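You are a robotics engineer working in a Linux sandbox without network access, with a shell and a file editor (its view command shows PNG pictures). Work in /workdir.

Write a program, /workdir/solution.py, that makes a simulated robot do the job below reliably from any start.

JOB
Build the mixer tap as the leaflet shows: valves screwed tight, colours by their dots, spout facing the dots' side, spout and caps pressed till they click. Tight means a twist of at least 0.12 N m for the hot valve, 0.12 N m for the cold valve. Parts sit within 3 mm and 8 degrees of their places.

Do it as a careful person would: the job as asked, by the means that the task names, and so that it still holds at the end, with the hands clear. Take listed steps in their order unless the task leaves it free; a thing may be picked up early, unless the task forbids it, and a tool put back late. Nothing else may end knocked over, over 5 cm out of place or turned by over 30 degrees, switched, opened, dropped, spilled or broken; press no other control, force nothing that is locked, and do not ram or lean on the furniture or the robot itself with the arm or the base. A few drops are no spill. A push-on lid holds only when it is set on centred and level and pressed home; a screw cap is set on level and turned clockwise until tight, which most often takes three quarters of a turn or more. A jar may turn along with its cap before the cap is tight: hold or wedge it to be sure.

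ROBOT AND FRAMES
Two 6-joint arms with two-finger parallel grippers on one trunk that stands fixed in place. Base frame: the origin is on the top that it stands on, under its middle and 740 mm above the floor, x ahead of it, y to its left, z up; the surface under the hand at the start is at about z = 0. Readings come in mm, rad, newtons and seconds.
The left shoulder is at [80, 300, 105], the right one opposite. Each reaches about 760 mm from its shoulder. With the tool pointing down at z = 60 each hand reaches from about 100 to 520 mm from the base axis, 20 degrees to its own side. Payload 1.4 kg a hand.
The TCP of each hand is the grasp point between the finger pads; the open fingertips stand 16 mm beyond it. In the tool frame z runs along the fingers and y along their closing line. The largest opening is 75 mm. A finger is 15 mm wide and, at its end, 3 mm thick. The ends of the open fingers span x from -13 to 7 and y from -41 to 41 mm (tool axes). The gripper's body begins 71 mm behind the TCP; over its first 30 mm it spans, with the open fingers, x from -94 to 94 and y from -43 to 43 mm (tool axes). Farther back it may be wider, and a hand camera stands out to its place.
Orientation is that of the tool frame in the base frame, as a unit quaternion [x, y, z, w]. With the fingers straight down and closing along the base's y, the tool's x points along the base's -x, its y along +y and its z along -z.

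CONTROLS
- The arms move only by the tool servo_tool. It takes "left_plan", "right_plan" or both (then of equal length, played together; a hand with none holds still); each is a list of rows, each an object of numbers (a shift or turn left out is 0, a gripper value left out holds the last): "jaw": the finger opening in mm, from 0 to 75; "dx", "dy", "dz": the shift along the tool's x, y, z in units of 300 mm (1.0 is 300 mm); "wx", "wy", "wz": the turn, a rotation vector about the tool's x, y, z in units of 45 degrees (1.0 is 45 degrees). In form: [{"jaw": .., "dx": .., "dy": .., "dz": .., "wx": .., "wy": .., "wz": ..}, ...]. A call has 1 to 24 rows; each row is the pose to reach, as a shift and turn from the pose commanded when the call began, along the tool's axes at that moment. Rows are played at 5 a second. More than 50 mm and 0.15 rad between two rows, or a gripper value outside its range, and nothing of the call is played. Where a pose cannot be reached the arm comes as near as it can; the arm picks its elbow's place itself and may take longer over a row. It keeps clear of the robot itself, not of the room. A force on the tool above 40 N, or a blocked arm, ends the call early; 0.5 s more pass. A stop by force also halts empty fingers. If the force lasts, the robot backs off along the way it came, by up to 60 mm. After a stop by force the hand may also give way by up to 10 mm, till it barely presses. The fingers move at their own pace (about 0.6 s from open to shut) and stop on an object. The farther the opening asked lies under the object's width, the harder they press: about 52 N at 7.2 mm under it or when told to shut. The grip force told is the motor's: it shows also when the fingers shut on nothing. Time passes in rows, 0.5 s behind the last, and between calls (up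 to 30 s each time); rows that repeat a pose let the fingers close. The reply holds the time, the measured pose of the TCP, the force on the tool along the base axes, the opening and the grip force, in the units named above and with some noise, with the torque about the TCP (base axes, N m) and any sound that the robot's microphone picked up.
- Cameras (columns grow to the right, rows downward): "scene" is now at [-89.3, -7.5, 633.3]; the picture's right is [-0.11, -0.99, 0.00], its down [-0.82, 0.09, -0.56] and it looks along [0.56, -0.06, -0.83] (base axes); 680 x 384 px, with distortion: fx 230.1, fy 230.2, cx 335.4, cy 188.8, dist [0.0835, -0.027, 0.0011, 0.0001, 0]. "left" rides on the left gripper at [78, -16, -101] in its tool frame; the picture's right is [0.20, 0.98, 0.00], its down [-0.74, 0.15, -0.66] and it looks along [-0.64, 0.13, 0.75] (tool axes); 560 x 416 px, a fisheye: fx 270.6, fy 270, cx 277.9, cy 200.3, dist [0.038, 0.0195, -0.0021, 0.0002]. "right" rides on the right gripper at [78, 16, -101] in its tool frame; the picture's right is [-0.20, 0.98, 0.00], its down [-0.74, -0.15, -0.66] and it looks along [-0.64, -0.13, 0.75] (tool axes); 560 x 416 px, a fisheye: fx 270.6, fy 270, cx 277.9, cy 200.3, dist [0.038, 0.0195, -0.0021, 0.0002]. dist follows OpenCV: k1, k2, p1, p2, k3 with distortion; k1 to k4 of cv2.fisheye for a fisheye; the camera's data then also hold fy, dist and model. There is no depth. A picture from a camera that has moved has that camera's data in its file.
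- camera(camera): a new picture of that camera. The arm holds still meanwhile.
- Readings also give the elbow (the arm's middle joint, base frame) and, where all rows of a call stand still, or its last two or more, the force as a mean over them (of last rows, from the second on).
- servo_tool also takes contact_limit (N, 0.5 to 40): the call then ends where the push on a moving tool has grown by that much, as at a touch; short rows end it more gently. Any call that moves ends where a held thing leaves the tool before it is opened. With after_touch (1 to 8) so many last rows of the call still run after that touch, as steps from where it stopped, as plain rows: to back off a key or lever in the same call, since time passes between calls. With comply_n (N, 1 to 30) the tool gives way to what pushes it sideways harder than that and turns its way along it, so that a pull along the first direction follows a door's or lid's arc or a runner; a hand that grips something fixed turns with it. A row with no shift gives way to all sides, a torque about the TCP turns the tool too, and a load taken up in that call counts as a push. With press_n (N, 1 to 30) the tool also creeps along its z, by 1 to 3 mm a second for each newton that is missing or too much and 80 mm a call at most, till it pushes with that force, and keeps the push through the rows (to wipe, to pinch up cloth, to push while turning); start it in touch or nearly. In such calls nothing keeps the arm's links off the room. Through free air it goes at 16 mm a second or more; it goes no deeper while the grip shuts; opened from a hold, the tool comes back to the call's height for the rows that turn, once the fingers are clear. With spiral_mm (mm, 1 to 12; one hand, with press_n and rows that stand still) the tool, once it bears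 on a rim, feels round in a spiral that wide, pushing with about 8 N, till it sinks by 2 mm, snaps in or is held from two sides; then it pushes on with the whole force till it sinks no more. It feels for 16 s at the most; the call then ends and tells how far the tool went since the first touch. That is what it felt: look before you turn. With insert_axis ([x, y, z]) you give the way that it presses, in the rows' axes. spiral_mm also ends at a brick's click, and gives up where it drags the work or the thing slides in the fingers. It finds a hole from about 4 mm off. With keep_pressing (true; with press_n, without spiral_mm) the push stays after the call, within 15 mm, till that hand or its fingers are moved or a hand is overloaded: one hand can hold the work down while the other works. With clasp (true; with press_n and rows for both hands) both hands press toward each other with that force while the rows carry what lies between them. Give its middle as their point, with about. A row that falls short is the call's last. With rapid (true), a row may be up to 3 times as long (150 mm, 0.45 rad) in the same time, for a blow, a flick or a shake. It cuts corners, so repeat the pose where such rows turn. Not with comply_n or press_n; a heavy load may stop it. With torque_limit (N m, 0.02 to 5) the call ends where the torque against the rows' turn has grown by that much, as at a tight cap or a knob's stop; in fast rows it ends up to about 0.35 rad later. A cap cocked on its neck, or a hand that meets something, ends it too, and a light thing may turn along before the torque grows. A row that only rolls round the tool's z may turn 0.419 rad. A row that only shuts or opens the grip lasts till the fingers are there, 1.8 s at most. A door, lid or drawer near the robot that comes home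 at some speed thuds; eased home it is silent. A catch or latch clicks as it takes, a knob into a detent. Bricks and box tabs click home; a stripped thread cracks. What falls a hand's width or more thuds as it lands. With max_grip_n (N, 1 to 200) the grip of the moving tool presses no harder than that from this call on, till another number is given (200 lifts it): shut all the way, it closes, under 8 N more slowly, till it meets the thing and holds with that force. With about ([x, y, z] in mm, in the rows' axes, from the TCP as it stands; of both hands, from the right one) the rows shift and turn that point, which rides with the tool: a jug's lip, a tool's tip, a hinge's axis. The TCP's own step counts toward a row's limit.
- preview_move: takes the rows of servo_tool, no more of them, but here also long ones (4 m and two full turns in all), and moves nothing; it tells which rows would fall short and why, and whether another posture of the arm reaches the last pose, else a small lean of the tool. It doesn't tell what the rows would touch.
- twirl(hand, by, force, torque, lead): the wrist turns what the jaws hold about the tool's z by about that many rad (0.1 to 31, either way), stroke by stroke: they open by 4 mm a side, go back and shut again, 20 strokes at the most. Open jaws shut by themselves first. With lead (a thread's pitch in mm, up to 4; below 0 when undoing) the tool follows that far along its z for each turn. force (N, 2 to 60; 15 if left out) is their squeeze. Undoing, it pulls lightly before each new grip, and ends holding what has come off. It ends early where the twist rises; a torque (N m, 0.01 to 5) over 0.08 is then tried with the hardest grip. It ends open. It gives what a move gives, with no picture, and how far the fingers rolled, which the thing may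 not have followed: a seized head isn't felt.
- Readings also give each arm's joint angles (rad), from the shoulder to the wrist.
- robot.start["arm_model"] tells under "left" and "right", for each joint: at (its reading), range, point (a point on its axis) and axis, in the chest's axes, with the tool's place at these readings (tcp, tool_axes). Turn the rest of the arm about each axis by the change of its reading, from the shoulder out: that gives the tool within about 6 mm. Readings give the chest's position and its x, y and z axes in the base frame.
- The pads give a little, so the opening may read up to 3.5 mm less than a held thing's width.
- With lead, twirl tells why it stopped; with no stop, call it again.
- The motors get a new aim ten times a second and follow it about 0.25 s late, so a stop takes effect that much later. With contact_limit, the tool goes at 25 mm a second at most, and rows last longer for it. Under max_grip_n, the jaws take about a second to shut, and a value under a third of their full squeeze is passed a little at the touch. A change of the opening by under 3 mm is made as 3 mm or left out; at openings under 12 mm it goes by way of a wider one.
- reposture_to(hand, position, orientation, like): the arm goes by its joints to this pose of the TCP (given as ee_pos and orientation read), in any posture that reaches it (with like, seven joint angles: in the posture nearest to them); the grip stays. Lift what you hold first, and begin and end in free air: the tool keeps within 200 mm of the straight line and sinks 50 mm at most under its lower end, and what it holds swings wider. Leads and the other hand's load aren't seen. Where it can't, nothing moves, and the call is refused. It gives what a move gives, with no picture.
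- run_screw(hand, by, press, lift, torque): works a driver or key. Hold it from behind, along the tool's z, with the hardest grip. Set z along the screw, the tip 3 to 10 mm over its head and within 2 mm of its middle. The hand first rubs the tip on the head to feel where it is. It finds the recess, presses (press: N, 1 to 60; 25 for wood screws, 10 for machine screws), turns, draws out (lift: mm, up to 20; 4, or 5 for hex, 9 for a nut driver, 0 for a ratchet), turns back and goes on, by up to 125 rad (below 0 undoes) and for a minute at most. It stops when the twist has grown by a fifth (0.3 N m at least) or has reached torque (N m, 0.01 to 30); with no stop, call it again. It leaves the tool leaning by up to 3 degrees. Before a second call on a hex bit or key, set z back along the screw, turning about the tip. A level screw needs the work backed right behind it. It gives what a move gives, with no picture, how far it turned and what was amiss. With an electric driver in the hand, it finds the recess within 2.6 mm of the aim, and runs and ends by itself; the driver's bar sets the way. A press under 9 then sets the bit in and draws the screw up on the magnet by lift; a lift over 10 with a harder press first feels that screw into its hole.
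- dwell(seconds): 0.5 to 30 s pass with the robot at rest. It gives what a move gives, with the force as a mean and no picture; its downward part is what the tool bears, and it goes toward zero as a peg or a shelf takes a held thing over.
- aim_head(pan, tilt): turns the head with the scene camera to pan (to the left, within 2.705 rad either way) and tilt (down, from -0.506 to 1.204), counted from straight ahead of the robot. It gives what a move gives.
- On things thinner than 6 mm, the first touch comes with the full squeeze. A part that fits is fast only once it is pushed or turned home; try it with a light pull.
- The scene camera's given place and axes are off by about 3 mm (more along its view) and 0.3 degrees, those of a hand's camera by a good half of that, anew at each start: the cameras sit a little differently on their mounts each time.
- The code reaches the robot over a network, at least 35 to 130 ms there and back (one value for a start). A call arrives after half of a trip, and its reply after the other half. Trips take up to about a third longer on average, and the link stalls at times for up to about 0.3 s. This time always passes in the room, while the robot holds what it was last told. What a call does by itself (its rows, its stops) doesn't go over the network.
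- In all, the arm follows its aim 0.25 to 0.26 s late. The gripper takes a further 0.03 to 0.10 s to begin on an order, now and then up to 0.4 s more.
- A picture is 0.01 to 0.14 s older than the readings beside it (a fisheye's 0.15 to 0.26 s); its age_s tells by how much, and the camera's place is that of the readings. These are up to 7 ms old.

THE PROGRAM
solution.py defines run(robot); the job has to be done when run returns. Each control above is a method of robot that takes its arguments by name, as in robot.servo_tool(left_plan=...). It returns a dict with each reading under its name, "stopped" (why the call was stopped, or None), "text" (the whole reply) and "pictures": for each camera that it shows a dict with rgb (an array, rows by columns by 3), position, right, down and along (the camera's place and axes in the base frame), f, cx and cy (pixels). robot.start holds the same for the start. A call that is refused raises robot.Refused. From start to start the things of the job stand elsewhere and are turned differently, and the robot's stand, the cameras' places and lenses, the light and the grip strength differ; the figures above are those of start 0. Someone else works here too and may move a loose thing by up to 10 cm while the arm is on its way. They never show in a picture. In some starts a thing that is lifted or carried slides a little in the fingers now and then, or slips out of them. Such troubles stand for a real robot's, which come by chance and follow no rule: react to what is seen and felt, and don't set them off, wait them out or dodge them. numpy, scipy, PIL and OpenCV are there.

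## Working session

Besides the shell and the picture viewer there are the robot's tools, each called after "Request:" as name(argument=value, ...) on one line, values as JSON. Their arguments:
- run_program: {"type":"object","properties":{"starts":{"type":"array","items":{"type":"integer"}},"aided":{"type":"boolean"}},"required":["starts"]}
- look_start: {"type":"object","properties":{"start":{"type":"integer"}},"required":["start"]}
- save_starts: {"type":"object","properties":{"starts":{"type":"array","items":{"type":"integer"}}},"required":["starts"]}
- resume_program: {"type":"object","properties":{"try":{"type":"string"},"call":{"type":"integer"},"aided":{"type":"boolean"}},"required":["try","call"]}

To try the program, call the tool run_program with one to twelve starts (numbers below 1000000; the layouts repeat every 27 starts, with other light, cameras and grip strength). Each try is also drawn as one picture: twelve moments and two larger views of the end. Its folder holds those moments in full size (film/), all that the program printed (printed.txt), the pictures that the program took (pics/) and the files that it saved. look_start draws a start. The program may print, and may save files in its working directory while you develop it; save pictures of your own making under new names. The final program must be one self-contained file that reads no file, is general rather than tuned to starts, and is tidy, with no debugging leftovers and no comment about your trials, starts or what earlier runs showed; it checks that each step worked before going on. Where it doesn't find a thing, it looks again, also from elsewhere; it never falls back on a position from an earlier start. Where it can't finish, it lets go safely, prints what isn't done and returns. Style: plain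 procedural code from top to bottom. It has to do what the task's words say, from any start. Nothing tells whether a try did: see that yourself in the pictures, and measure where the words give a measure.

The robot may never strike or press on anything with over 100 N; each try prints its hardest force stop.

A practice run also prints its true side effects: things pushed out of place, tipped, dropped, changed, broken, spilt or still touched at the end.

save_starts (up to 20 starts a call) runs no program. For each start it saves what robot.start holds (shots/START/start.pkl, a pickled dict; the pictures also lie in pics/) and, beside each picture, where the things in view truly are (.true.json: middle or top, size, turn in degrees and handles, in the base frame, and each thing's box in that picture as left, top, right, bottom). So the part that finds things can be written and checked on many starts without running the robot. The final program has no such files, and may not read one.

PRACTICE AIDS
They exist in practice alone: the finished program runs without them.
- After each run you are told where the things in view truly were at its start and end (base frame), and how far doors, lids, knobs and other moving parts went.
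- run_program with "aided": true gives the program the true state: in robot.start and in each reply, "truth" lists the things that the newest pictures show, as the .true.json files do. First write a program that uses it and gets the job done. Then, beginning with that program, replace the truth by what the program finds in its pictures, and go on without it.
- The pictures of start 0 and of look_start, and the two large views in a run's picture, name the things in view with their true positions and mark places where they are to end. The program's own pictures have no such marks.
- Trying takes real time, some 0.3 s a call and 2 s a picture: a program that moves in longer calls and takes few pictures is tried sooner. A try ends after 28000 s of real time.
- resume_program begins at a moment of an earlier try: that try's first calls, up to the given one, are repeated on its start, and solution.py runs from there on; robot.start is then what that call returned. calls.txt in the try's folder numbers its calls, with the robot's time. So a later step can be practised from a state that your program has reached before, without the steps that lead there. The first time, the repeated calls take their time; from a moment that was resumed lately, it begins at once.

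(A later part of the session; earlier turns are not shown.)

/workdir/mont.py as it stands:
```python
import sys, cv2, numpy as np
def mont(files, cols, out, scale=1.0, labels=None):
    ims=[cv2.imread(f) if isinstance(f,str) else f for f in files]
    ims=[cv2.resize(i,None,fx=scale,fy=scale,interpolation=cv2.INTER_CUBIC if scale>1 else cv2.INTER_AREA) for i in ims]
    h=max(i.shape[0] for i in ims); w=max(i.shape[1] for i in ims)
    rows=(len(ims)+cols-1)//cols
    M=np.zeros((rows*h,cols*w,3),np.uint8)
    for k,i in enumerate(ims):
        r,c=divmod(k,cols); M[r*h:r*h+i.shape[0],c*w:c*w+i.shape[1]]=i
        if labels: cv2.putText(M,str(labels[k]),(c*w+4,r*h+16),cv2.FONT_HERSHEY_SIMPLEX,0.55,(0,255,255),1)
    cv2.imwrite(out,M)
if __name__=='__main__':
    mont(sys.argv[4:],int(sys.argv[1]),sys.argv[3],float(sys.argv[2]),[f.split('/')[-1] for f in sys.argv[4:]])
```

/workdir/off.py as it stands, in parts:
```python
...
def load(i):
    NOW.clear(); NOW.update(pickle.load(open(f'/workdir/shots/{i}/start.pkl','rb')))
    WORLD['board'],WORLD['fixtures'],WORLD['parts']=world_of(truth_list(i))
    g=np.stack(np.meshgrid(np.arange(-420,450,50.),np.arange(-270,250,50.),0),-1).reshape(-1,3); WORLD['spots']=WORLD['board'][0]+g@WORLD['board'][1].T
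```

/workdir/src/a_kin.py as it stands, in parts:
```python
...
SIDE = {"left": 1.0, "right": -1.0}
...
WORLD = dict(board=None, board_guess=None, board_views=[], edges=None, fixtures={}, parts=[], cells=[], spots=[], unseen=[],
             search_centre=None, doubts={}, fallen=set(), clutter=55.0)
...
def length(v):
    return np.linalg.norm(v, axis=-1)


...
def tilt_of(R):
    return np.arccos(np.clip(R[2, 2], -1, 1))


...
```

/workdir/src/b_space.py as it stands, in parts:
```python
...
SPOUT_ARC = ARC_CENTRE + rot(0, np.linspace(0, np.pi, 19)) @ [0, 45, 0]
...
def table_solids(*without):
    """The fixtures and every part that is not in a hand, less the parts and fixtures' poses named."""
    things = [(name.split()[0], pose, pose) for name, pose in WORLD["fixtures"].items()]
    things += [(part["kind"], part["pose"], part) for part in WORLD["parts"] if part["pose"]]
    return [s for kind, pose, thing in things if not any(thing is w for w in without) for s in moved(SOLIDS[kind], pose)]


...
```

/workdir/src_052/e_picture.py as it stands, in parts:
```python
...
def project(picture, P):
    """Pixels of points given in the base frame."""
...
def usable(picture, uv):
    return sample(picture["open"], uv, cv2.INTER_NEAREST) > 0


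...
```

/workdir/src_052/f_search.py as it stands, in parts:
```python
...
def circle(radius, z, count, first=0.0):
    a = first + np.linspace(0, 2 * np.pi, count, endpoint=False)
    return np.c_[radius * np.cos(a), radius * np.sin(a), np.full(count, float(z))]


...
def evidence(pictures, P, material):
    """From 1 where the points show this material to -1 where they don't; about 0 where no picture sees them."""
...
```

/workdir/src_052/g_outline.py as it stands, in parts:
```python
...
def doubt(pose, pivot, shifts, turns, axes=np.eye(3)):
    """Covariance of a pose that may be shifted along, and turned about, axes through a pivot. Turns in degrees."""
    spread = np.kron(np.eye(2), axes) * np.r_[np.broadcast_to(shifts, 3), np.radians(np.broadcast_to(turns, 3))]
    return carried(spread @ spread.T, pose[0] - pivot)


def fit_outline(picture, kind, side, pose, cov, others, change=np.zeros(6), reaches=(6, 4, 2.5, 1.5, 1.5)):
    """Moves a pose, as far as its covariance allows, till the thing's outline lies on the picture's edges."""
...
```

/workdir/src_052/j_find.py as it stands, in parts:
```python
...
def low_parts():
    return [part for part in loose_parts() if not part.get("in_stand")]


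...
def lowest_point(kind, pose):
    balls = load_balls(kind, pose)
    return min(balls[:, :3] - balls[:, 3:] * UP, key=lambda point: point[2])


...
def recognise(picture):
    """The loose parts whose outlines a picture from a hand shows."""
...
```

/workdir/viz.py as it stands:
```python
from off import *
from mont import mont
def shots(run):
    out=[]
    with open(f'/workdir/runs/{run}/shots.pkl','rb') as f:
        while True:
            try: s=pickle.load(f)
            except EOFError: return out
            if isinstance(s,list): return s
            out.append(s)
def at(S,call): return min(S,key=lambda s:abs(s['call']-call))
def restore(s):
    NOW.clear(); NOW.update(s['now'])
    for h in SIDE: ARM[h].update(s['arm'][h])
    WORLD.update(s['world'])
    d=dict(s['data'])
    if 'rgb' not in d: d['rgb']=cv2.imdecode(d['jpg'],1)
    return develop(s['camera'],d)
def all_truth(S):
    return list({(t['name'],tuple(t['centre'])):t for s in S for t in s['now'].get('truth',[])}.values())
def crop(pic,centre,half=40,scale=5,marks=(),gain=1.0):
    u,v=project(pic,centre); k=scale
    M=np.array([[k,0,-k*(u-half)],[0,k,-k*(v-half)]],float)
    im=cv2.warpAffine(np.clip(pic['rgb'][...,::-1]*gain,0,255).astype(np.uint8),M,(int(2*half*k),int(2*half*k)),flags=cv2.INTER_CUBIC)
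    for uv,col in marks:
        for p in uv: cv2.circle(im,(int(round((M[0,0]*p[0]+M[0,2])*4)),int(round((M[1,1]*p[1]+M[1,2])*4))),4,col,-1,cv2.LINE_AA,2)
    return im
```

```bash
cd /workdir; cat src/f_search.py src/g_outline.py
```

```text
# ------------------------------------------------------------------ coarse search by material

def patch(xs, ys, z):
    return np.stack(np.meshgrid(xs, ys, float(z)), -1).reshape(-1, 3)


def circle(radius, z, count, first=0.0):
    a = first + np.linspace(0, 2 * np.pi, count, endpoint=False)
    return np.c_[radius * np.cos(a), radius * np.sin(a), np.full(count, float(z))]


def frame(half_x, half_y, count):
    return np.vstack([patch(np.linspace(-half_x, half_x, count), [-half_y, half_y], 0),
                      patch([-half_x, half_x], [-half_y / 2, half_y / 2], 0)])


def on_leaflet(xs, heights):
    return np.vstack([patch(xs, [-96.5 + 0.505 * z], z) for z in heights])


# Groups of (material, weight, points) about a thing's middle. A lying valve points its stem along x.
PATTERNS = {
    "board": [("wood", 0.4, np.vstack([patch([-128, -105, -45, -15, 15, 45, 105, 128], [-46], 15),
                                       patch(np.linspace(-128, 128, 6), [47], 15), patch([-126, 126], [-20, 20], 15)])),
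              ("table", 0.3, frame(146, 66, 7)), ("red", 0.15, circle(3, 15, 3) + [-75, -41, 0]),
              ("blue", 0.15, circle(3, 15, 3) + [75, -41, 0])],
    "leaflet": [("paper", 0.5, on_leaflet(np.linspace(-202, 202, 11), [6])), ("paper", 0.15, on_leaflet([-204, 204], [50, 110, 170])),
                ("table", 0.25, patch(np.linspace(-200, 200, 9), [-104], 0)), ("table", 0.1, on_leaflet([-219, 219], [6, 30]))],
    "block": [("wood", 0.65, np.vstack([patch([-68, -40, -13, 13, 40, 68], [-23, 23], 26), patch([-66, 0, 66], [0], 26)])),
              ("table", 0.35, frame(89, 44, 5))],
    "stand": [("wood", 0.3, patch([-28, 0, 28], [-24, 24], 26)), ("wood", 0.2, patch([-14, 14], [-55, -75, -101], 7)),
              ("wood", 0.1, np.array([[0, -90, 26], [0, -90, 50]])), ("table", -0.15, SPOUT_LINE[1:-1:2].round() + 7 * UP),
              ("table", 0.25, np.vstack([patch([-49, 49], [-15, 15], 0), patch([-32, 32], [-65, -100], 0), patch([0], [44, -120], 0)]))],
    "cover": [("dark", 0.45, circle(3.5, 26, 5)), ("dark", -0.25, circle(11, 24, 8)), ("table", -0.15, circle(11, 24, 8)),
              ("table", 0.15, circle(29, 10, 12))],
    "handle": [("metal", 0.6, np.vstack([circle(r, 10, 4) for r in (8, 15, 21, 25)])),
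               ("table", 0.3, np.vstack([circle(r, 10, 4, np.pi / 4) for r in (23, 29)])), ("table", 0.1, circle(38, 10, 8))],
}
for side, colour in (("hot", "red"), ("cold", "blue")):
    PATTERNS[side + " cap"] = [(colour, 0.65, circle(4, 10, 5)), ("table", 0.35, circle(19, 6, 8))]
    PATTERNS[side + " valve"] = [
        ("brass", 0.35, np.vstack([patch([-26, -20], [-5, 0, 5], 14), patch([-13, -6], [-8, 0, 8], 13)])),
        (colour, 0.25, patch([4, 8], [-2, 2], 11)), (colour, 0.05, patch([-31], [-3, 3], 16)), ("brass", 0.1, patch([17, 24, 31], [0], 8)),
        ("brass", -0.25, np.vstack([patch([-27, -8], [-19, 19], 12), patch([8, 24], [-13, 13], 9), patch([-45], [0], 12)]))]
PATTERNS["lying cover"] = [("metal", 0.7, np.vstack([circle(5, 22, 5), circle(11, 20, 8)])), ("metal", -0.3, circle(30, 18, 12))]
PATTERNS["open cover"] = [("paper", 0.6, circle(16.2, 26, 16)), ("paper", -0.4, circle(22.5, 26, 16))]
for name, way in (("left spout", -1), ("right spout", 1)):
    PATTERNS[name] = [(material, weight, chain(on_side("spout", 0, 0, way), (points, np.eye(3)))[0] * FLAT + 14 * UP) for material, weight, points in (
        ("paper", 0.5, np.vstack([SPOUT_ARC[::2], [(0, 0, z) for z in range(25, 100, 14)], SPOUT_LINE[-1] + 8 * UP])),
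        ("brass", 0.25, np.array([(0, y, z) for y in (-5, 5) for z in (4, 13)])),
        ("paper", -0.25, np.array([(0, y, z) for y in (22, -22, -68, -112) for z in (50, 80, 110)] + [(0, -45, 130), (0, -45, 174)])))]
SEARCH_TURNS = {"board": (360, 4), "handle": (90, 10), "hot valve": (360, 10), "cold valve": (360, 10),
                "left spout": (360, 6), "right spout": (360, 6)}


def cover_solids(picture, solids, grown=3.0):
    """The picture without the areas where these solids show."""
    picture = dict(picture, open=picture["open"].copy())
    for centre, half, R, radius in solids:
        corners = np.vstack([patch([-half[0], half[0]], [-half[1], half[1]], z) for z in (-half[2], half[2])])
        P = centre + (corners[:, None] + circle(radius, 0, 8)).reshape(-1, 3) @ R.T
        cover_up(picture, np.c_[P, np.full(len(P), grown)])
    return picture


def evidence(pictures, P, material):
    """From 1 where the points show this material to -1 where they don't; about 0 where no picture sees them."""
    total, seen = 0, 0
    for picture in pictures:
        uv = project(picture, P)
        known = usable(picture, uv)
        total, seen = total + known * (2 * sample(picture["stuff"][material], uv) - 1), seen + known
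    return np.where(seen > 0, total / np.maximum(seen, 1), 0 if material == "table" else -0.3).astype(np.float32)


def on_table(P, margin):
    if WORLD["edges"] is None:
        return np.ones(P.shape[:-1], bool)
    xy = ((P - WORLD["board"][0]) @ WORLD["board"][1])[..., :2]
    return ((xy > WORLD["edges"][0] + margin) & (xy < WORLD["edges"][1] - margin)).all(-1)


def table_edge(pictures, outward):
    """How far from the board the table's colour ends in one of the board's directions."""
    origin, axes = WORLD["board"]
    distances = np.arange(150, 900, 6.0)
    P = origin + (distances[:, None, None] * outward + np.arange(-330, 450, 10.0)[:, None] * np.abs(outward[[1, 0, 2]])) @ axes.T
    votes = 0
    for picture in pictures:
        uv = project(picture, P)
        bare = sample(cv2.blur(picture["warm"], (5, 5)), uv) < 0.022
        votes = votes + (usable(picture, uv) * np.where(bare, 1, -1)).sum(1)
    return distances[np.argmax(np.cumsum(votes + 0.01))] + 3


def locate(pictures, name, centre, extent, step, yaws=None, count=1):
    """The best places of a pattern within a square of the table, as pairs of score and pose."""
    pattern = PATTERNS[name]
    yaws = np.radians(np.arange(0, *SEARCH_TURNS.get(name, (1, 1)))) if yaws is None else yaws
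    inner = int(extent / step)
    pad = int(max(length(points[:, :2]).max() for _, _, points in pattern) / step) + 2
    ticks = np.arange(-inner - pad, inner + pad + 1) * step
    grid = np.stack(np.meshgrid(centre[0] + ticks, centre[1] + ticks, 0, indexing="ij"), -1)[:, :, 0]
    layers = {(material, z) for material, _, points in pattern for z in points[:, 2]}
    maps = {(material, z): evidence(pictures, grid + z * UP, material) for material, z in layers}
    size = 2 * inner + 1
    best, best_yaw = np.full((size, size), -9, np.float32), np.zeros((size, size))
    for yaw in yaws:
        score = np.zeros((size, size), np.float32)
        for material, weight, points in pattern:
            cells = np.round((points @ rot(2, yaw).T)[:, :2] / step).astype(int) + pad
            score += weight / len(points) * sum(maps[material, z][i:i + size, j:j + size] for (i, j), z in zip(cells, points[:, 2]))
        best_yaw[score > best] = yaw
        best = np.maximum(best, score)
    best, found = cv2.GaussianBlur(best, (0, 0), 0.7), []
    best[~on_table(grid[pad:-pad, pad:-pad], 10)] = -9
    for _ in range(count):
        i, j = np.unravel_index(best.argmax(), best.shape)
        found.append((float(best[i, j]), (grid[i + pad, j + pad], rot(2, best_yaw[i, j]))))
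        cv2.circle(best, (int(j), int(i)), int(20 / step), -9, -1)
    return found


# ------------------------------------------------------------------ outlines

# An outline is a table of rows: point, tangent, outward direction, and the kind of step the picture shows there.
PLAIN, WARM, RED, BLUE, DARK = range(5)
COLOUR = {"hot": RED, "cold": BLUE, None: PLAIN}
# The share of an outline that has to lie on edges, and the distance over the error across and along a view.
LEAST_SHARE = {"valve": 0.36, "cover": 0.38, "handle": 0.45, "cap": 0.6, "spout": 0.36, "block": 0.5, "stand": 0.45}
SHARPNESS = np.array([700.0, 700.0, 100.0])
# Profiles of the round parts: pairs of height and radius, from the foot up.
PROFILES = {
    "foot": [(0, 0), (0, 7.4), (1.8, 8.75)],
    "seal": [(2, 8.9), (5.2, 8.9)],
    "thread": [(5.5, 8.75), (18.5, 8.75)],
    "nut": [(19, 8.75), (19, 12.5), (21, 12.5), (34, 11.8), (34, 6.5)],
    "collar": [(34.5, 6.5), (45.8, 6.5), (45.8, 3)],
    "stem": [(46.5, 3), (68.5, 3), (70, 2), (70, 0)],
    "cover": [(0, 0), (0, 18.3), (16, 18.3), (22, 15.5), (26, 9.5), (26, 6.8)],
    "hub": [(0, 0), (0, 11), (17, 11), (17, 4.2)],
    "spoke": [(13, 3.6), (23, 5), (27, 4.8), (28.5, 3.5), (28.5, 0)],
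    "cap": [(0, 0), (0, 9.3), (9.8, 9.3), (12.3, 5), (12.3, 0)],
    "spigot": [(0, 0), (0, 10), (19, 10)],
    "bulb": [(19.4, 10), (19.4, 15.9), (28.2, 15.9), (35.5, 9)],
    "outlet": [(80.6, 0), (80.6, 10.8), (94.5, 10.8), (94.5, 9)],
}


def outline(P, tangent, outward, kind):
    return np.column_stack([P, np.broadcast_to(tangent, P.shape), np.broadcast_to(outward, P.shape), np.full(len(P), kind)])


def straight(a, b, outward, kind, gap):
    count = max(1, int(length(b - a) / gap + 0.5))
    return outline(a + (np.arange(count)[:, None] + 0.5) / count * (b - a), unit(b - a), outward, kind)


def ring(centre, radius, kind, gap=2.5):
    outward = circle(1, 0, max(10, int(2 * np.pi * radius / gap)))
    return outline(centre + radius * outward, np.cross(UP, outward), outward, kind)


def border(eye, z, radius, way, kind):
    """Where a colour ends round a cylinder, upward or downward, on the side that faces the eye."""
    rows = ring(z * UP, radius, kind, 1.6)
    rows = rows[(unit(eye - rows[:, :3]) * rows[:, 6:9]).sum(1) > 0.25]
    rows[:, 6:9] = way * UP
    return rows


def box_outline(eye, centre, half, kind):
    rows, axis = [], np.eye(3)
    for i, j, k in ((0, 1, 2), (1, 2, 0), (2, 0, 1)):
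        for a, b in ((1, 1), (1, -1), (-1, 1), (-1, -1)):
            if (a * (eye - centre)[i] > half[i]) != (b * (eye - centre)[j] > half[j]):
                middle = centre + a * half[i] * axis[i] + b * half[j] * axis[j]
                rows.append(straight(middle - half[k] * axis[k], middle + half[k] * axis[k], a * axis[i] + b * axis[j], kind, 5))
    return np.vstack(rows)


def lathe(eye, profile, kind, pose=(np.zeros(3), np.eye(3)), gap=1.6):
    """The contour of a round body as seen from the eye."""
    eye = (eye - pose[0]) @ pose[1]
    profile, rows = np.array(profile, float), [np.zeros((0, 10))]
    normals = unit(np.diff(profile, axis=0) * [1, -1])
    for (z, r), (z2, r2), (out, up) in zip(profile, profile[1:], normals):
        cosine = (r * out - up * (eye[2] - z)) / (out * np.hypot(*eye[:2]) + 1e-9)
        for angle in np.arctan2(eye[1], eye[0]) + np.arccos([cosine] if abs(cosine) < 1 else []) * np.array([[1], [-1]]):
            for way in rot(2, angle)[:, :, 0]:
                rows.append(straight(r * way + z * UP, r2 * way + z2 * UP, out * way + up * UP, kind, gap))
    for (z, r), below, above in zip(profile[1:], normals, normals[1:]):
        edge = ring(z * UP, r, kind, gap)
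        faces = [normal[0] * edge[:, 6:9] + normal[1] * UP for normal in (below, above)]
        facing = [((eye - edge[:, :3]) * face).sum(1) > 0 for face in faces]
        edge[:, 6:9] = faces[0] + faces[1]
        rows.append(edge[(facing[0] != facing[1]) & (below[0] * above[1] > below[1] * above[0])])
    rows = np.vstack(rows)
    return np.c_[pose[0] + rows[:, :3] @ pose[1].T, rows[:, 3:6] @ pose[1].T, rows[:, 6:9] @ pose[1].T, rows[:, 9]]


def outline_of(kind, side, eye):
    """What a thing shows of its edges, in its own frame, to an eye given in that frame."""
    if kind == "board":
        rows = [box_outline(eye, 7.5 * UP, [134.5, 54.4, 7.5], WARM)]
        rows += [ring(np.array([x, -40.8, 15]), 9.85, colour) for x, colour in ((-75, RED), (75, BLUE))]
        rows += [ring(screw, 3.85, PLAIN) for screw in patch([-122.2, 122.2], [-42, 42], 15.5)]
        rows += [ring(np.array([x, 0, SOCKET_TOP]), r, PLAIN, 3.5) for x in SOCKET_X.values() for r in (19.05, 9.7 if x else 10.5)]
    elif kind == "block":
        rows = [box_outline(eye, 13 * UP, [75, 30, 13], WARM)] + [ring(np.array([x, 0, 26]), 10.5, DARK) for x in BLOCK_HOLES]
    elif kind == "stand":
        rows = [box_outline(eye, centre, half, WARM) for centre, half, _, _ in SOLIDS["stand"][:2]]
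        rows += [lathe(eye, [(8, 8), (80, 8)], WARM, (SPOUT_ARC[-1] * FLAT, np.eye(3)), 4)]
    elif kind == "valve":
        rows = [lathe(eye, PROFILES[name], WARM) for name in ("foot", "thread", "nut", "stem")]
        rows += [lathe(eye, PROFILES[name], COLOUR[side]) for name in ("seal", "collar")]
        rows += [border(eye, z, r, way, COLOUR[side]) for z, r, way in ((2, 8.9, -1), (5.2, 8.9, 1), (34, 6.5, -1))]
    elif kind == "handle":
        rows = [lathe(eye, PROFILES["spoke"], PLAIN, (8.5 * UP, rot(2, a) @ rot(1, np.pi / 2))) for a in YAWS[::6]]
        rows += [lathe(eye, PROFILES["hub"], PLAIN), ring(17 * UP, 4.2, DARK, 1.6)]
    elif kind == "spout":
        line = np.vstack([SPOUT_LINE[:1], SPOUT_ARC, SPOUT_LINE[-1:] + 14 * UP])
        rows = [lathe(eye, [(0, 9), (length(b - a), 9)], PLAIN, (a, turn_onto(UP, b - a)), 3) for a, b in zip(line, line[1:])]
        rows += [lathe(eye, PROFILES["spigot"], WARM, gap=1.2), lathe(eye, PROFILES["bulb"], PLAIN)]
        rows += [lathe(eye, PROFILES["outlet"], PLAIN, (SPOUT_ARC[-1] * FLAT, np.eye(3)))]
    elif kind == "cover":
        rows = [lathe(eye, PROFILES["cover"], PLAIN)]
        rows += [ring(26 * UP, 6.8, DARK, 0.8)] if eye[2] > 26 else [ring(0 * UP, 14.2, PLAIN)] if eye[2] < 0 else []
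    else:
        rows = [lathe(eye, PROFILES["cap"], COLOUR[side], gap=1.2)]
    return np.vstack(rows)


def edge_response(picture, uv, normal, kind, width=0.6):
    """The strength of the step across each outline point, where it is of the kind expected."""
    inner, outer = (sample(picture["image"], uv + sign * width * normal, cv2.INTER_CUBIC) for sign in (-1, 1))
    step = length(inner - outer)
    a, b = uv - (width + 1.4) * normal, uv + (width + 1.4) * normal
    warm, red = (sample(picture[name], a) - sample(picture[name], b) for name in ("warm", "red"))
    gate = np.select([kind == WARM, kind == RED, kind == BLUE, kind == DARK],
                     [warm / 0.08, red / 0.1, -warm / 0.1, (outer - inner).sum(-1) / (step + 1e-6)], 1.0)
    return step * np.clip(gate, 0, 1) * usable(picture, a) * usable(picture, b)


def visible_outline(picture, kind, side, pose, others):
    """Points, pixels, outward normals in the picture and kinds of those outline points that the camera can see."""
    rows = outline_of(kind, side, (picture["eye"] - pose[0]) @ pose[1])
    P = pose[0] + rows[:, :3] @ pose[1].T
    uv = project(picture, P)
    along, outward = (project(picture, P + 0.05 * rows[:, i:i + 3] @ pose[1].T) - uv for i in (3, 6))
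    normal = unit(along[:, ::-1] * [-1, 1])
    normal *= np.where((normal * outward).sum(1) < 0, -1, 1)[:, None]
    seen = usable(picture, uv + 2 * normal) & usable(picture, uv - 2 * normal) & (length(along) > 0.01)
    core = [(c, np.maximum(half - 0.5, 0), R, max(r - 1.6, 0)) for c, half, R, r in moved(SOLIDS[kind], pose)]
    seen[seen] = ~hidden(picture["eye"], P[seen], core + others + picture["solids"])
    return P[seen], uv[seen], normal[seen], rows[seen, 9]


def nudged(pose, change):
    return pose[0] + change[:3], turn(change[3:]) @ pose[1]


def carried(cov, arm):
    """A covariance of shifts and turns about one point, told about a point this far from it."""
    spread = np.block([[np.eye(3), -np.cross(np.eye(3), arm)], [np.zeros((3, 3)), np.eye(3)]])
    return spread @ cov @ spread.T


def doubt(pose, pivot, shifts, turns, axes=np.eye(3)):
    """Covariance of a pose that may be shifted along, and turned about, axes through a pivot. Turns in degrees."""
    spread = np.kron(np.eye(2), axes) * np.r_[np.broadcast_to(shifts, 3), np.radians(np.broadcast_to(turns, 3))]
    return carried(spread @ spread.T, pose[0] - pivot)


def fit_outline(picture, kind, side, pose, cov, others, change=np.zeros(6), reaches=(6, 4, 2.5, 1.5, 1.5)):
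    """Moves a pose, as far as its covariance allows, till the thing's outline lies on the picture's edges."""
    prior = np.linalg.inv(cov)
    for reach in reaches:
        now = nudged(pose, change)
        P, uv, normal, kinds = visible_outline(picture, kind, side, now, others)
        if len(P) < 8:
            return dict(pose=pose, support=0, share=0, strain=0, merit=-99)
        steps, i = np.arange(-reach - 0.5, reach + 0.6, 0.25), np.arange(len(P))
        response = edge_response(picture, uv[:, None] + steps[:, None] * normal[:, None], normal[:, None], kinds[:, None])
        inner = response[:, 1:-1]
        peaks = inner * ((inner >= response[:, :-2]) & (inner > response[:, 2:]))
        j = (np.sqrt(peaks) * np.exp(-0.5 * (steps[1:-1] / reach) ** 2)).argmax(1)
        a, b, c = response[i, j], response[i, j + 1], response[i, j + 2]
        offset = steps[j + 1] + 0.125 * np.clip((a - c) / np.minimum(a - 2 * b + c, -1e-9), -1, 1)
        weight = ramp(peaks[i, j], 0.04, 0.19)
        slope = np.stack([((project(picture, P + 0.05 * e) - uv) * normal).sum(1) / 0.05 for e in np.eye(3)], 1)
        J = np.c_[slope, np.cross(P - now[0], slope)]
        step, scale = np.zeros(6), max(0.5, reach / 3.5)
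        for _ in range(6):
            w = 0.25 * weight / (1 + ((offset - J @ step) / scale) ** 2) ** 1.5 / scale ** 2
            info = J.T @ (J * w[:, None])
            step = np.linalg.solve(info + prior, J.T @ (w * offset) - prior @ change)
        change = np.r_[change[:3] + step[:3], turn_vector(turn(step[3:]) @ turn(change[3:]))]
    support, strain = (weight * np.exp(-0.5 * ((offset - J @ step) / 0.7) ** 2)).sum(), change @ prior @ change
    return dict(pose=nudged(pose, change), change=change, info=info, cov=np.linalg.inv(info + prior), support=support,
                share=support / len(P), strain=strain, merit=support - 0.35 * len(P) - strain / 2)


def seek_outline(picture, kind, side, pose, cov, others, reach, count=3):
    """Fits an outline from the few shifts in the picture, up to reach pixels, at which it lies best on edges."""
    P, uv, normal, kinds = visible_outline(picture, kind, side, pose, others)
    if len(P) < 8:
        return fit_outline(picture, kind, side, pose, cov, others)
    P, uv, normal, kinds = (values[::len(P) // 130 + 1] for values in (P, uv, normal, kinds))
    shifts = np.stack(np.meshgrid(*[np.arange(-reach, reach + 0.1, 2.0)] * 2), -1)
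    response = np.minimum(edge_response(picture, uv + shifts[:, :, None], normal, kinds, 1.5), 0.5)
    score = (response @ np.where(kinds == PLAIN, 0.4, 1)).astype(np.float32)
    peaks = score >= cv2.dilate(score, np.ones((5, 5)))
    slope = np.stack([(project(picture, P + 0.05 * e) - uv) / 0.05 for e in np.eye(3)], -1)
    J = np.concatenate([slope, np.cross((P - pose[0])[:, None], slope)], -1).mean(0)
    gain = cov @ J.T @ np.linalg.inv(J @ cov @ J.T + np.eye(2))
    fits = [fit_outline(picture, kind, side, pose, cov, others, gain @ shift)
            for shift in shifts[peaks][np.argsort(-score[peaks])[:count]]]
    return max(fits, key=lambda fit: fit["merit"])


def refine(picture, kind, side, pose, cov, blur, others, reach):
    """A pose and its covariance, bettered by a picture whose own errors have the covariance blur. None if it doesn't show."""
    way = pose[0] - picture["eye"]
    blur = blur + doubt(pose, pose[0], length(way) / SHARPNESS, 0.3, turn_onto(UP, way))
    fit = seek_outline(picture, kind, side, pose, cov + blur, others, reach)
    if fit["share"] < LEAST_SHARE[kind] or fit["support"] < 8 or fit["strain"] > 16:
        return None
    gain = cov @ np.linalg.inv(cov + blur)
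    return dict(fit, pose=nudged(pose, gain @ fit["change"]), cov=cov - gain @ (cov + blur - fit["cov"]) @ gain.T)
```

```bash
cd /workdir; cat off.py; cat src/e_picture.py | sed -n 1,110p; sed -n 1,75p src/b_space.py
```

```text
import glob,json,pickle,time,sys
import numpy as np
for f in sorted(glob.glob('/workdir/'+__import__('os').environ.get('SRC','src')+'/[a-y]_*.py')): exec(compile(open(f).read(),f,'exec'))
np.set_printoptions(precision=2,suppress=True,linewidth=170)
KINDS={'valve cover':'cover','cross handle':'handle','hot valve':'valve','cold valve':'valve','index cap':'cap','spout':'spout'}
def truth_pose(t):
    R=rot(2,np.radians(t['yaw']))@rot(1,np.radians(t['tilt'])); c=np.array(t['centre'],float); k=KINDS.get(t['name'])
    if k=='spout': return c-R@[0,-43,80.5],R
    if k is None: return c*FLAT,R
    return c-R[:,2]*{'valve':35,'cover':13,'handle':8.5,'cap':6.25}[k],R
def truth_list(i):
    T={}
    for c in ['scene','left','right']:
        for t in json.load(open(f'/workdir/shots/{i}/pics/000_{c}.true.json'))['things']: T[(t['name'],tuple(t['centre']))]=t
    return list(T.values())
def world_of(T):
    sp=[t for t in T if t['name']=='spout'][0]; B=rot(2,np.radians(sp['yaw'])); b=np.array(sp['centre'])*FLAT-B@[200,105,0]
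    board=(b,B); F=dict(board=board,block=chain(board,(np.array([-250.,90,0]),np.eye(3))),stand=(truth_pose(sp)[0]*FLAT,B),wall=chain(board,(np.array([0,480.,0]),np.eye(3))))
    P=[]
    for t in T:
        if t['name']=='tap leaflet': F['leaflet']=truth_pose(t)
        else: P.append(dict(kind=KINDS[t['name']],side=t['name'].split()[0] if KINDS[t['name']]=='valve' else None,pose=truth_pose(t),seated=False))
    return board,F,P
def load(i):
    NOW.clear(); NOW.update(pickle.load(open(f'/workdir/shots/{i}/start.pkl','rb')))
    WORLD['board'],WORLD['fixtures'],WORLD['parts']=world_of(truth_list(i))
    g=np.stack(np.meshgrid(np.arange(-420,450,50.),np.arange(-270,250,50.),0),-1).reshape(-1,3); WORLD['spots']=WORLD['board'][0]+g@WORLD['board'][1].T
# ------------------------------------------------------------------ pictures

MIDDLE = np.array([330.0, 0.0, 0.0])


def project(picture, P):
    """Pixels of points given in the base frame."""
    x, y, z = np.moveaxis((P - picture["eye"]) @ picture["axes"], -1, 0)
    k = picture["dist"]
    if picture["model"] == "fisheye":
        r = np.hypot(x, y) + 1e-9
        angle = np.arctan2(r, z)
        a2 = np.minimum(angle, 1.5) ** 2
        scale = angle * (1 + a2 * (k[0] + a2 * (k[1] + a2 * (k[2] + a2 * k[3])))) / r
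        u, v = x * scale, y * scale
    else:
        x, y = x / np.maximum(z, 1), y / np.maximum(z, 1)
        r2 = np.minimum(x * x + y * y, 3.5)
        scale = 1 + r2 * (k[0] + r2 * (k[1] + r2 * k[4]))
        u = x * scale + 2 * k[2] * x * y + k[3] * (r2 + 2 * x * x)
        v = y * scale + k[2] * (r2 + 2 * y * y) + 2 * k[3] * x * y
    return np.stack([picture["cx"] + picture["f"] * u, picture["cy"] + picture["fy"] * v], -1)


def sample(image, uv, how=cv2.INTER_LINEAR):
    """The image's values at these pixels; zero outside it."""
    flat = np.clip(uv, -50, 2000).reshape(-1, 2).astype(np.float32)
    values = cv2.remap(image, np.resize(flat, (len(flat) // 1024 + 1, 1024, 2)), None, how)
    return values.reshape((-1,) + image.shape[2:])[:len(flat)].reshape(uv.shape[:-1] + image.shape[2:])


def usable(picture, uv):
    return sample(picture["open"], uv, cv2.INTER_NEAREST) > 0


def hidden(eye, P, solids, start=2.5):
    """Which points have a solid between them and the eye."""
    span = length(eye - P)
    rays, hit = unit(eye - P), np.zeros(len(P), bool)
    for shape in solids:
        size = length(shape[1] + shape[3] * FLAT)
        t = ((shape[0] - P) * rays).sum(-1)
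        k = np.nonzero(~hit & (length(P + t[:, None] * rays - shape[0]) < size) & (t > -size))[0]
        t = np.maximum(t[k] - size, start)
        for _ in range(14):
            if not len(k):
                break
            gap = solid_distance(shape, P[k] + t[:, None] * rays[k])
            hit[k[(gap < 0.05) & (t < span[k])]] = True
            going = (gap >= 0.05) & (gap < 3 * size)
            k, t = k[going], (t + 1.1 * gap + 0.3)[going]
    return hit


def cover_up(picture, balls):
    """Takes the hull of these balls out of the picture's usable area."""
    spokes = unit(np.array([(x, y, z) for x in (-1, 0, 1) for y in (-1, 0, 1) for z in (-1, 0, 1)]))
    P = (balls[:, None, :3] + balls[:, None, 3:] * spokes).reshape(-1, 3)
    P = P[unit(P - picture["eye"]) @ picture["axes"][:, 2] > 0.2]
    if len(P) > 2:
        cv2.fillConvexPoly(picture["open"], cv2.convexHull(np.round(project(picture, P)).astype(np.int32)), 0)


def cover_tool(picture, hand, tool, margin, body):
    """Takes a hand's fingers, and so many balls of its body, out of the picture's usable area."""
    balls, count = tool_balls(hand, opening(hand)) + [0, 0, 0, margin], len(FINGER)
    balls[:, :3] = tool[0] + balls[:, :3] @ tool[1].T
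    for group in (balls[:count], balls[count:2 * count], balls[2 * count:2 * count + body]):
        cover_up(picture, group)


def place_camera(picture):
    """Sets a hand camera's place from the newest calibration."""
    if picture["camera"] in SIDE:
        picture["eye"], picture["axes"] = true_camera(picture["camera"], picture["q"])


def ramp(values, low, high):
    return np.clip((values - low) / (high - low), 0, 1)


def stuff_maps(picture, level, warm, red):
    """How much each pixel looks like each material, from 0 to 1. Brightness counts against the table nearby."""
    small, spread = level[::4, ::4], picture["f"] * 12 / max(picture["eye"][2], 150)
    grey = (np.abs(cv2.blur(warm, (5, 5))) < 0.03)[::4, ::4] & (picture["open"][::4, ::4] > 0)
    shade = np.ones_like(small)
    for low, high in ((0.5, 1.8), (0.7, 1.35), (0.8, 1.2)):
        weight = (grey & (small > low * shade) & (small < high * shade)).astype(np.float32)
        shade = (cv2.GaussianBlur(weight * small, (0, 0), spread) + 0.004 * shade) / (cv2.GaussianBlur(weight, (0, 0), spread) + 0.004)
    bright = level / cv2.resize(shade, level.shape[::-1])
    light, dark, plain = ramp(bright, 1.12, 1.35), ramp(bright, 0.5, 0.3), ramp(np.abs(warm), 0.13, 0.08)
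    ruddy = ramp(red - 0.55 * warm, 0.02, 0.1) * ramp(red, 0.12, 0.25)
    return dict(table=ramp(np.abs(warm), 0.07, 0.035) * (1 - light) * (1 - dark), metal=np.maximum(light, 0.6 * dark) * plain,
                dark=dark, paper=ramp(bright, 1.2, 1.5) * plain, wood=ramp(warm, 0.06, 0.11) * ramp(warm, 0.3, 0.22), red=ruddy,
                brass=ramp(warm, 0.12, 0.24) * (1 - ruddy), blue=ramp(warm, -0.04, -0.13))


def table_colour(picture, rgb):
    """The colour of the bare table: the largest cool and evenly tinted share of what lies in its plane."""
    P = np.stack(np.meshgrid(np.arange(-50, 800, 11.0), np.arange(-700, 700, 11.0), 0), -1).reshape(-1, 3)
    P = P[usable(picture, project(picture, P)) & (length(P - (WORLD["board"] or (MIDDLE,))[0]) < 450)]
    P = P[~hidden(picture["eye"], P, table_solids())]
    colours = sample(cv2.blur(rgb, (5, 5)), project(picture, P)) if len(P) > 30 else rgb[picture["open"] > 0]
    colours = colours[colours.sum(1) >= np.percentile(colours.sum(1), 15)] + 1
    tint = (colours[:, 0] - colours[:, 2]) / colours.sum(1)
    cool = np.percentile(tint, 25)
    for _ in range(3):
        bare = np.abs(tint - cool) <= max(0.018, np.abs(tint - cool).min())
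        cool = np.median(tint[bare])
    return np.median(colours[bare], 0)
# ------------------------------------------------------------------ shapes

# A part's frame has its origin under its foot and z along its axis. The spout's outlet lies toward -y.
# The board's frame has x from the red dot to the blue one, and the dots toward -y.
SOCKET_X = {"hot": -75.0, "cold": 75.0, None: 0.0}
SOCKET_TOP = 61.0
STEPS = [(kind, side) for kind in ("valve", "cover", "handle", "cap") for side in ("hot", "cold")] + [("spout", None)]
SEAT_Z = {"valve": 42.0, "cover": 62.0, "handle": 88.5, "cap": 106.5, "spout": 43.0}
STEM_TOP = 112.0
BLOCK_HOLES = (-40.0, 40.0)
HOLE_FLOOR = 7.0
ARC_CENTRE = np.array([0, -45, 105.2])
SPOUT_ARC = ARC_CENTRE + rot(0, np.linspace(0, np.pi, 19)) @ [0, 45, 0]
SPOUT_LINE = np.vstack([[0, 0, 35], SPOUT_ARC[::3], [0, -90, 80.6]])
MIDDLES = {"valve": 35 * UP, "cover": 13 * UP, "handle": 8.5 * UP, "cap": 6 * UP, "spout": np.array([0, -35, 80.0])}
# The height of a part's middle when it lies on its side, and its tilt then.
ON_SIDE = {"cover": (18.3, 90), "cap": (9.3, 90), "spout": (12.7, 93)}


def middle(kind, pose):
    return pose[0] + pose[1] @ MIDDLES[kind]


def with_middle(kind, point, axes):
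    return point - axes @ MIDDLES[kind], axes


def on_side(kind, spot, yaw, way):
    """The pose of a part that has tipped over one way or the other on a spot of the table."""
    height, tilt = ON_SIDE[kind]
    return with_middle(kind, spot + height * UP, rot(2, yaw) @ rot(1, way * np.radians(tilt)))


def is_upright(pose):
    return tilt_of(pose[1]) < 0.5


def solid(centre, half, R=np.eye(3), radius=0.0):
    """A box, grown by a radius across its z: also an upright cylinder."""
    return np.asarray(centre, float), np.asarray(half, float), R, float(radius)


def rod(a, b, radius):
    a, b = np.asarray(a, float), np.asarray(b, float)
    return solid((a + b) / 2, [0, 0, length(b - a) / 2], turn_onto(UP, b - a), radius)


def column(low, high, radius, x=0.0, y=0.0):
    return solid([x, y, (low + high) / 2], [0, 0, (high - low) / 2], radius=radius)


def moved(solids, pose):
    return [(pose[0] + pose[1] @ c, half, pose[1] @ R, radius) for c, half, R, radius in solids]


def solid_distance(shape, P):
    centre, half, R, radius = shape
    q = np.abs((P - centre) @ R) - half
    x, y, z = q[..., 0], q[..., 1], q[..., 2]
    across = np.hypot(np.maximum(x, 0), np.maximum(y, 0)) + np.minimum(np.maximum(x, y), 0) - radius
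    return np.hypot(np.maximum(across, 0), np.maximum(z, 0)) + np.minimum(np.maximum(across, z), 0)


SOLIDS = {
    "valve": [column(0, 19, 9), column(19, 34, 12), column(34, 46, 6.5), column(46, 70, 3.2)],
    "cover": [column(0, 18, 18.5), column(18, 26, 14)],
    "handle": [column(0, 17, 11), rod([-29, 0, 8.5], [29, 0, 8.5], 6), rod([0, -29, 8.5], [0, 29, 8.5], 6)],
    "cap": [column(0, 12.5, 9.5)],
    "spout": [column(0, 19.5, 10), column(19.5, 36, 16)] + [rod(a, b, 10) for a, b in zip(SPOUT_LINE, SPOUT_LINE[1:])],
    "board": [solid([0, 0, 7.5], [134.5, 54.4, 7.5]), solid([0, 0, 25.5], [100, 26, 10.5])]
             + [column(30, SOCKET_TOP, 19, x) for x in SOCKET_X.values()],
    "block": [solid([0, 0, 13], [75, 30, 13])],
    "stand": [solid([0, 0, 13], [35, 30, 13]), solid([0, -68, 3], [19.5, 39, 3]), column(0, 82, 8, 0, -90)],
    "leaflet": [solid([0, -24, 130], [210, 10, 150], rot(0, -0.468)), solid([0, 25, 50], [210, 72, 50]),
                solid([0, 35, 160], [210, 42, 70])],
```

```bash
cd /workdir; cat > s1.py <<'E'
# collects pictures taken while a fallen spout was searched
from viz import *
out=[]
for run in sorted(glob.glob('runs/053_*'))+['runs/052_start0','runs/052_start24','runs/044_start11']:
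    S=shots(run[5:]); last=None; n=[0,0]
    for s in S:
        tr=[t for t in s['now'].get('truth',[]) if t['name']=='spout']
        last=tr[0] if tr else last
        if s['camera'] in SIDE and 'spout' in s['world'].get('fallen',()) and not any(s['arm'][h]['held'] for h in SIDE) and not any(p['kind']=='spout' and p['seated'] for p in s['world']['parts']):
            k=bool(tr)
            if n[k]<(22 if k else 22): out.append((run[5:],s,tr[0] if tr else None)); n[k]+=1
    print(run,n,last and (last['centre'],last['tilt']))
pickle.dump(out,open('sp_set.pkl','wb')); print(len(out))
E
python3 s1.py; ls -la sp_set.pkl
```

```text
runs/053_start0 [0, 4] ([331.0, 180.0, 123.0], 0)
runs/053_start1 [0, 5] ([224.0, 143.0, 123.0], 0)
runs/053_start12 [0, 22] ([-639.0, -560.0, -727.0], 93)
runs/053_start16 [0, 5] ([439.0, -43.0, 123.0], 0)
runs/053_start19 [0, 4] ([207.0, 259.0, 123.0], 0)
runs/053_start22 [0, 5] ([294.0, 143.0, 123.0], 0)
runs/053_start23 [0, 4] ([207.0, 313.0, 123.0], 0)
runs/053_start24 [0, 4] ([224.0, 284.0, 123.0], 0)
runs/053_start3 [0, 22] ([166.0, 180.0, 31.0], 106)
runs/053_start8 [0, 2] ([339.0, -226.0, 123.0], 2)
runs/052_start0 [0, 22] ([630.0, -73.0, 15.0], 92)
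runs/052_start24 [0, 22] ([356.0, 162.0, 26.0], 92)
runs/044_start11 [0, 0] ([305.0, -36.0, 15.0], 94)
121
-rw-r--r-- 1 agent agent 48022660 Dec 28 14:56 sp_set.pkl
```

```bash
cd /workdir; cat > s2.py <<'E'
from viz import *
D=pickle.load(open('sp_set.pkl','rb'))
for run,s,t in D:
    if len(sys.argv)>1 and not any(run.endswith(a) for a in sys.argv[1:]): continue
    pic=restore(s); WORLD['parts']=[p for p in WORLD['parts'] if p['kind']!='spout']
    c=np.array(t['centre']); vis=usable(pic,project(pic,c+circle(50,0,8))).mean(); d=length(c-pic['eye'])
    t0=time.time(); F=[p for p in recognise(pic) if p['kind']=='spout']; t0=time.time()-t0
    line='%s %4d true %s t%d vis %.1f d %d  %.1fs'%(run[1:3]+run[9:],s['call'],t['centre'],t['tilt'],vis,d,t0)
    for p in F:
        pose=p['pose']; fit=fit_outline(pic,'spout',None,pose,doubt(pose,pose[0],0.3,0.1),table_solids(*low_parts()),reaches=(1.5,))
        foot=pose[0]+np.array([(0,0,z) for z in (3,6,9,12,15)])@pose[1].T; tube=pose[0]+np.vstack([[(0,0,z) for z in range(40,100,8)],SPOUT_ARC])@pose[1].T
        e=length(pose[0]+pose[1]@[0,-43,80.5]-c)
        line+=' | %s e%d t%d sh %.2f sup %d brass %.1f paper %.1f table %.1f low %d'%('OK' if e<12 else 'BAD',e,57.3*tilt_of(pose[1]),fit['share'],fit['support'],evidence([pic],foot,'brass').mean(),evidence([pic],tube,'paper').mean(),evidence([pic],tube,'table').mean(),lowest_point('spout',pose)[2])
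    if F or vis>0.6 and d<450: print(line,flush=True)
E
python3 s2.py
```

```text
530  127 true [155.0, 105.0, 13.0] t93 vis 1.0 d 336  6.1s | OK e9 t92 sh 0.52 sup 125 brass 1.0 paper 0.5 table -0.8 low -8
530  132 true [155.0, 105.0, 13.0] t93 vis 0.9 d 185  4.5s | OK e4 t94 sh 0.76 sup 128 brass 0.3 paper 0.3 table -0.7 low -5
530  137 true [155.0, 105.0, 13.0] t93 vis 1.0 d 172  6.1s
531  249 true [248.0, 79.0, 37.0] t77 vis 0.6 d 291  9.2s | OK e6 t77 sh 0.61 sup 118 brass 1.0 paper 0.1 table -0.6 low -3
531  254 true [248.0, 79.0, 37.0] t77 vis 0.9 d 176  3.4s
531  277 true [406.0, 13.0, 13.0] t93 vis 1.0 d 183  6.3s | BAD e14 t93 sh 0.51 sup 89 brass -0.3 paper -0.1 table -0.4 low -15
531  282 true [406.0, 13.0, 13.0] t93 vis 1.0 d 185  4.8s | OK e7 t92 sh 0.69 sup 164 brass 0.5 paper 0.6 table -0.8 low -8
5312  116 true [565.0, -239.0, 25.0] t89 vis 1.0 d 242  6.5s | OK e7 t78 sh 0.55 sup 136 brass 0.8 paper 1.0 table -1.0 low -3
5312  118 true [565.0, -239.0, 25.0] t89 vis 1.0 d 184  8.3s
5312  133 true [546.0, -218.0, 13.0] t93 vis 1.0 d 182  3.4s | OK e11 t92 sh 0.51 sup 122 brass -0.4 paper 0.7 table -1.0 low -8
5312  135 true [546.0, -218.0, 13.0] t93 vis 1.0 d 148  4.2s
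5316  104 true [614.0, 54.0, 38.0] t43 vis 1.0 d 260  3.7s
5316  106 true [614.0, 54.0, 38.0] t43 vis 1.0 d 256  8.8s | BAD e28 t65 sh 0.48 sup 94 brass -0.1 paper 0.1 table -0.5 low -7
5316  108 true [614.0, 54.0, 38.0] t43 vis 0.8 d 197  2.7s
5316  132 true [454.0, 178.0, 13.0] t93 vis 1.0 d 194  6.8s | OK e3 t93 sh 0.71 sup 188 brass 1.0 paper 0.8 table -1.0 low -7
5316  134 true [454.0, 178.0, 13.0] t93 vis 1.0 d 186  5.2s | OK e10 t93 sh 0.56 sup 139 brass 0.4 paper 0.7 table -0.9 low -9
5319  203 true [299.0, 259.0, 42.0] t98 vis 0.8 d 266  4.8s | BAD e17 t90 sh 0.55 sup 111 brass 1.0 paper 0.2 table -1.0 low -12
5319  205 true [299.0, 259.0, 42.0] t98 vis 0.9 d 142  3.5s | BAD e12 t89 sh 0.47 sup 83 brass 1.0 paper -0.5 table -0.5 low -4
5319  221 true [410.0, 262.0, 13.0] t93 vis 1.0 d 194  3.3s | OK e4 t92 sh 0.69 sup 143 brass -0.1 paper 0.8 table -1.0 low -3
5319  223 true [410.0, 262.0, 13.0] t93 vis 1.0 d 164  2.6s | OK e2 t92 sh 0.66 sup 132 brass -1.0 paper 1.0 table -1.0 low -2
5322  154 true [228.0, -46.0, 20.0] t97 vis 1.0 d 291  7.0s | BAD e20 t92 sh 0.57 sup 119 brass 1.0 paper 0.4 table -1.0 low -11
5322  157 true [228.0, -46.0, 20.0] t97 vis 1.0 d 211  8.0s | OK e8 t92 sh 0.59 sup 120 brass -0.3 paper 1.0 table -1.0 low -3
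5322  162 true [228.0, -46.0, 20.0] t97 vis 0.9 d 188  5.8s
5322  167 true [228.0, -46.0, 20.0] t97 vis 1.0 d 229  6.7s | OK e4 t96 sh 0.65 sup 165 brass 1.0 paper 1.0 table -1.0 low -4
5322  172 true [228.0, -46.0, 20.0] t97 vis 0.9 d 184  1.3s
5323  129 true [389.0, 175.0, 13.0] t93 vis 1.0 d 251  8.0s | OK e7 t93 sh 0.70 sup 187 brass 0.8 paper 0.9 table -1.0 low -10
5323  131 true [389.0, 175.0, 13.0] t93 vis 1.0 d 149  4.4s | OK e2 t92 sh 0.55 sup 119 brass -1.0 paper 0.5 table -0.7 low -3
5323  151 true [123.0, 81.0, 13.0] t93 vis 0.9 d 215  4.2s | OK e1 t92 sh 0.74 sup 161 brass 1.0 paper 0.5 table -0.6 low -3
5323  156 true [123.0, 81.0, 13.0] t93 vis 0.9 d 176  5.7s | OK e1 t92 sh 0.61 sup 151 brass 1.0 paper -0.1 table -0.5 low -2
5324  120 true [133.0, 135.0, 19.0] t85 vis 1.0 d 304  8.7s | OK e1 t90 sh 0.54 sup 144 brass 1.0 paper 0.8 table -1.0 low 1
5324  125 true [133.0, 135.0, 19.0] t85 vis 1.0 d 163  1.2s
5324  157 true [-158.0, 37.0, 13.0] t93 vis 1.0 d 196  5.0s | OK e8 t94 sh 0.71 sup 120 brass -0.3 paper 0.7 table -0.9 low 0
5324  161 true [-158.0, 37.0, 13.0] t93 vis 1.0 d 157  4.2s | OK e9 t93 sh 0.57 sup 142 brass -1.0 paper 1.0 table -1.0 low 4
533  199 true [180.0, 164.0, 38.0] t113 vis 0.6 d 342  1.3s
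533  210 true [180.0, 164.0, 38.0] t113 vis 0.8 d 277  8.8s
533  213 true [180.0, 164.0, 38.0] t113 vis 1.0 d 267  1.0s
533  223 true [180.0, 164.0, 38.0] t113 vis 1.0 d 280  0.6s
533  231 true [180.0, 164.0, 38.0] t113 vis 0.8 d 360  1.8s
533  236 true [180.0, 164.0, 38.0] t113 vis 1.0 d 259  3.7s
533  239 true [180.0, 164.0, 38.0] t113 vis 1.0 d 260  7.9s
533  249 true [180.0, 164.0, 38.0] t113 vis 1.0 d 289  7.7s
533  251 true [180.0, 164.0, 38.0] t113 vis 0.9 d 308  4.0s
533  267 true [180.0, 164.0, 38.0] t113 vis 1.0 d 257  8.0s | BAD e16 t110 sh 0.47 sup 87 brass -0.3 paper 0.1 table -0.7 low 5
533  270 true [180.0, 164.0, 38.0] t113 vis 0.9 d 224  7.2s
533  272 true [180.0, 164.0, 38.0] t113 vis 0.8 d 228  5.5s
538  109 true [572.0, -353.0, 23.0] t101 vis 1.0 d 268  8.2s | BAD e22 t93 sh 0.49 sup 91 brass -0.9 paper 0.7 table -0.9 low -9
538  112 true [572.0, -353.0, 23.0] t101 vis 0.9 d 169  6.9s | OK e10 t93 sh 0.48 sup 75 brass -0.3 paper 0.6 table -0.8 low 0
520  654 true [630.0, -73.0, 15.0] t92 vis 1.0 d 362  2.0s
520  662 true [630.0, -73.0, 15.0] t92 vis 1.0 d 379  3.5s
520  665 true [630.0, -73.0, 15.0] t92 vis 1.0 d 385  3.4s
520  669 true [630.0, -73.0, 15.0] t92 vis 0.8 d 445  5.7s
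520  684 true [630.0, -73.0, 15.0] t92 vis 1.0 d 375  0.6s
520  687 true [630.0, -73.0, 15.0] t92 vis 1.0 d 416  2.3s
520  689 true [630.0, -73.0, 15.0] t92 vis 1.0 d 443  2.4s
5224  634 true [359.0, 164.0, 13.0] t93 vis 0.5 d 239  4.8s | OK e9 t93 sh 0.62 sup 88 brass -0.3 paper 1.0 table -1.0 low -7
5224  637 true [359.0, 164.0, 13.0] t93 vis 0.9 d 173  2.6s | OK e8 t92 sh 0.51 sup 102 brass -0.1 paper 0.4 table -0.7 low -5
5224  640 true [359.0, 164.0, 13.0] t93 vis 1.0 d 207  7.9s | OK e3 t93 sh 0.69 sup 173 brass 0.6 paper 0.5 table -0.9 low -3
5224  642 true [359.0, 164.0, 13.0] t93 vis 1.0 d 192  6.9s | OK e5 t93 sh 0.65 sup 156 brass 0.7 paper 0.6 table -0.8 low -3
5224  644 true [359.0, 164.0, 13.0] t93 vis 1.0 d 182  7.2s | OK e4 t94 sh 0.73 sup 183 brass 0.7 paper 0.4 table -0.9 low -5
5224  647 true [359.0, 164.0, 13.0] t93 vis 1.0 d 194  3.9s | OK e5 t93 sh 0.59 sup 117 brass -0.4 paper 0.8 table -1.0 low -4
5224  650 true [359.0, 164.0, 13.0] t93 vis 1.0 d 196  7.1s | OK e3 t94 sh 0.71 sup 172 brass 0.9 paper 0.1 table -0.7 low -4
5224  652 true [359.0, 164.0, 13.0] t93 vis 1.0 d 212  7.6s | OK e4 t93 sh 0.68 sup 174 brass 0.5 paper 0.8 table -1.0 low -3
5224  655 true [359.0, 164.0, 13.0] t93 vis 1.0 d 195  3.2s | OK e4 t92 sh 0.57 sup 126 brass 0.5 paper 0.6 table -0.7 low -4
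5224  657 true [359.0, 164.0, 13.0] t93 vis 1.0 d 210  4.8s | OK e4 t92 sh 0.57 sup 137 brass 0.6 paper 1.0 table -1.0 low -4
5224  660 true [359.0, 164.0, 13.0] t93 vis 0.9 d 185  5.8s | OK e4 t93 sh 0.70 sup 187 brass 0.7 paper 0.7 table -1.0 low -3
5224  663 true [359.0, 164.0, 13.0] t93 vis 1.0 d 223  3.3s | OK e6 t92 sh 0.60 sup 140 brass 0.6 paper 0.8 table -0.9 low -5
5224  665 true [359.0, 164.0, 13.0] t93 vis 1.0 d 205  4.4s | BAD e19 t93 sh 0.53 sup 97 brass -0.4 paper 0.2 table -0.3 low -16
5224  668 true [359.0, 164.0, 13.0] t93 vis 0.9 d 209  7.3s | OK e6 t93 sh 0.68 sup 173 brass 0.6 paper 0.4 table -0.7 low -2
5224  670 true [359.0, 164.0, 13.0] t93 vis 1.0 d 180  5.0s | OK e5 t92 sh 0.60 sup 157 brass 0.7 paper 0.9 table -0.9 low 0
5224  673 true [359.0, 164.0, 13.0] t93 vis 0.9 d 180  2.3s | OK e4 t92 sh 0.63 sup 120 brass 0.2 paper 0.4 table -0.6 low -3
5224  675 true [359.0, 164.0, 13.0] t93 vis 1.0 d 194  4.8s | OK e7 t92 sh 0.48 sup 86 brass -0.3 paper 1.0 table -1.0 low -8
```

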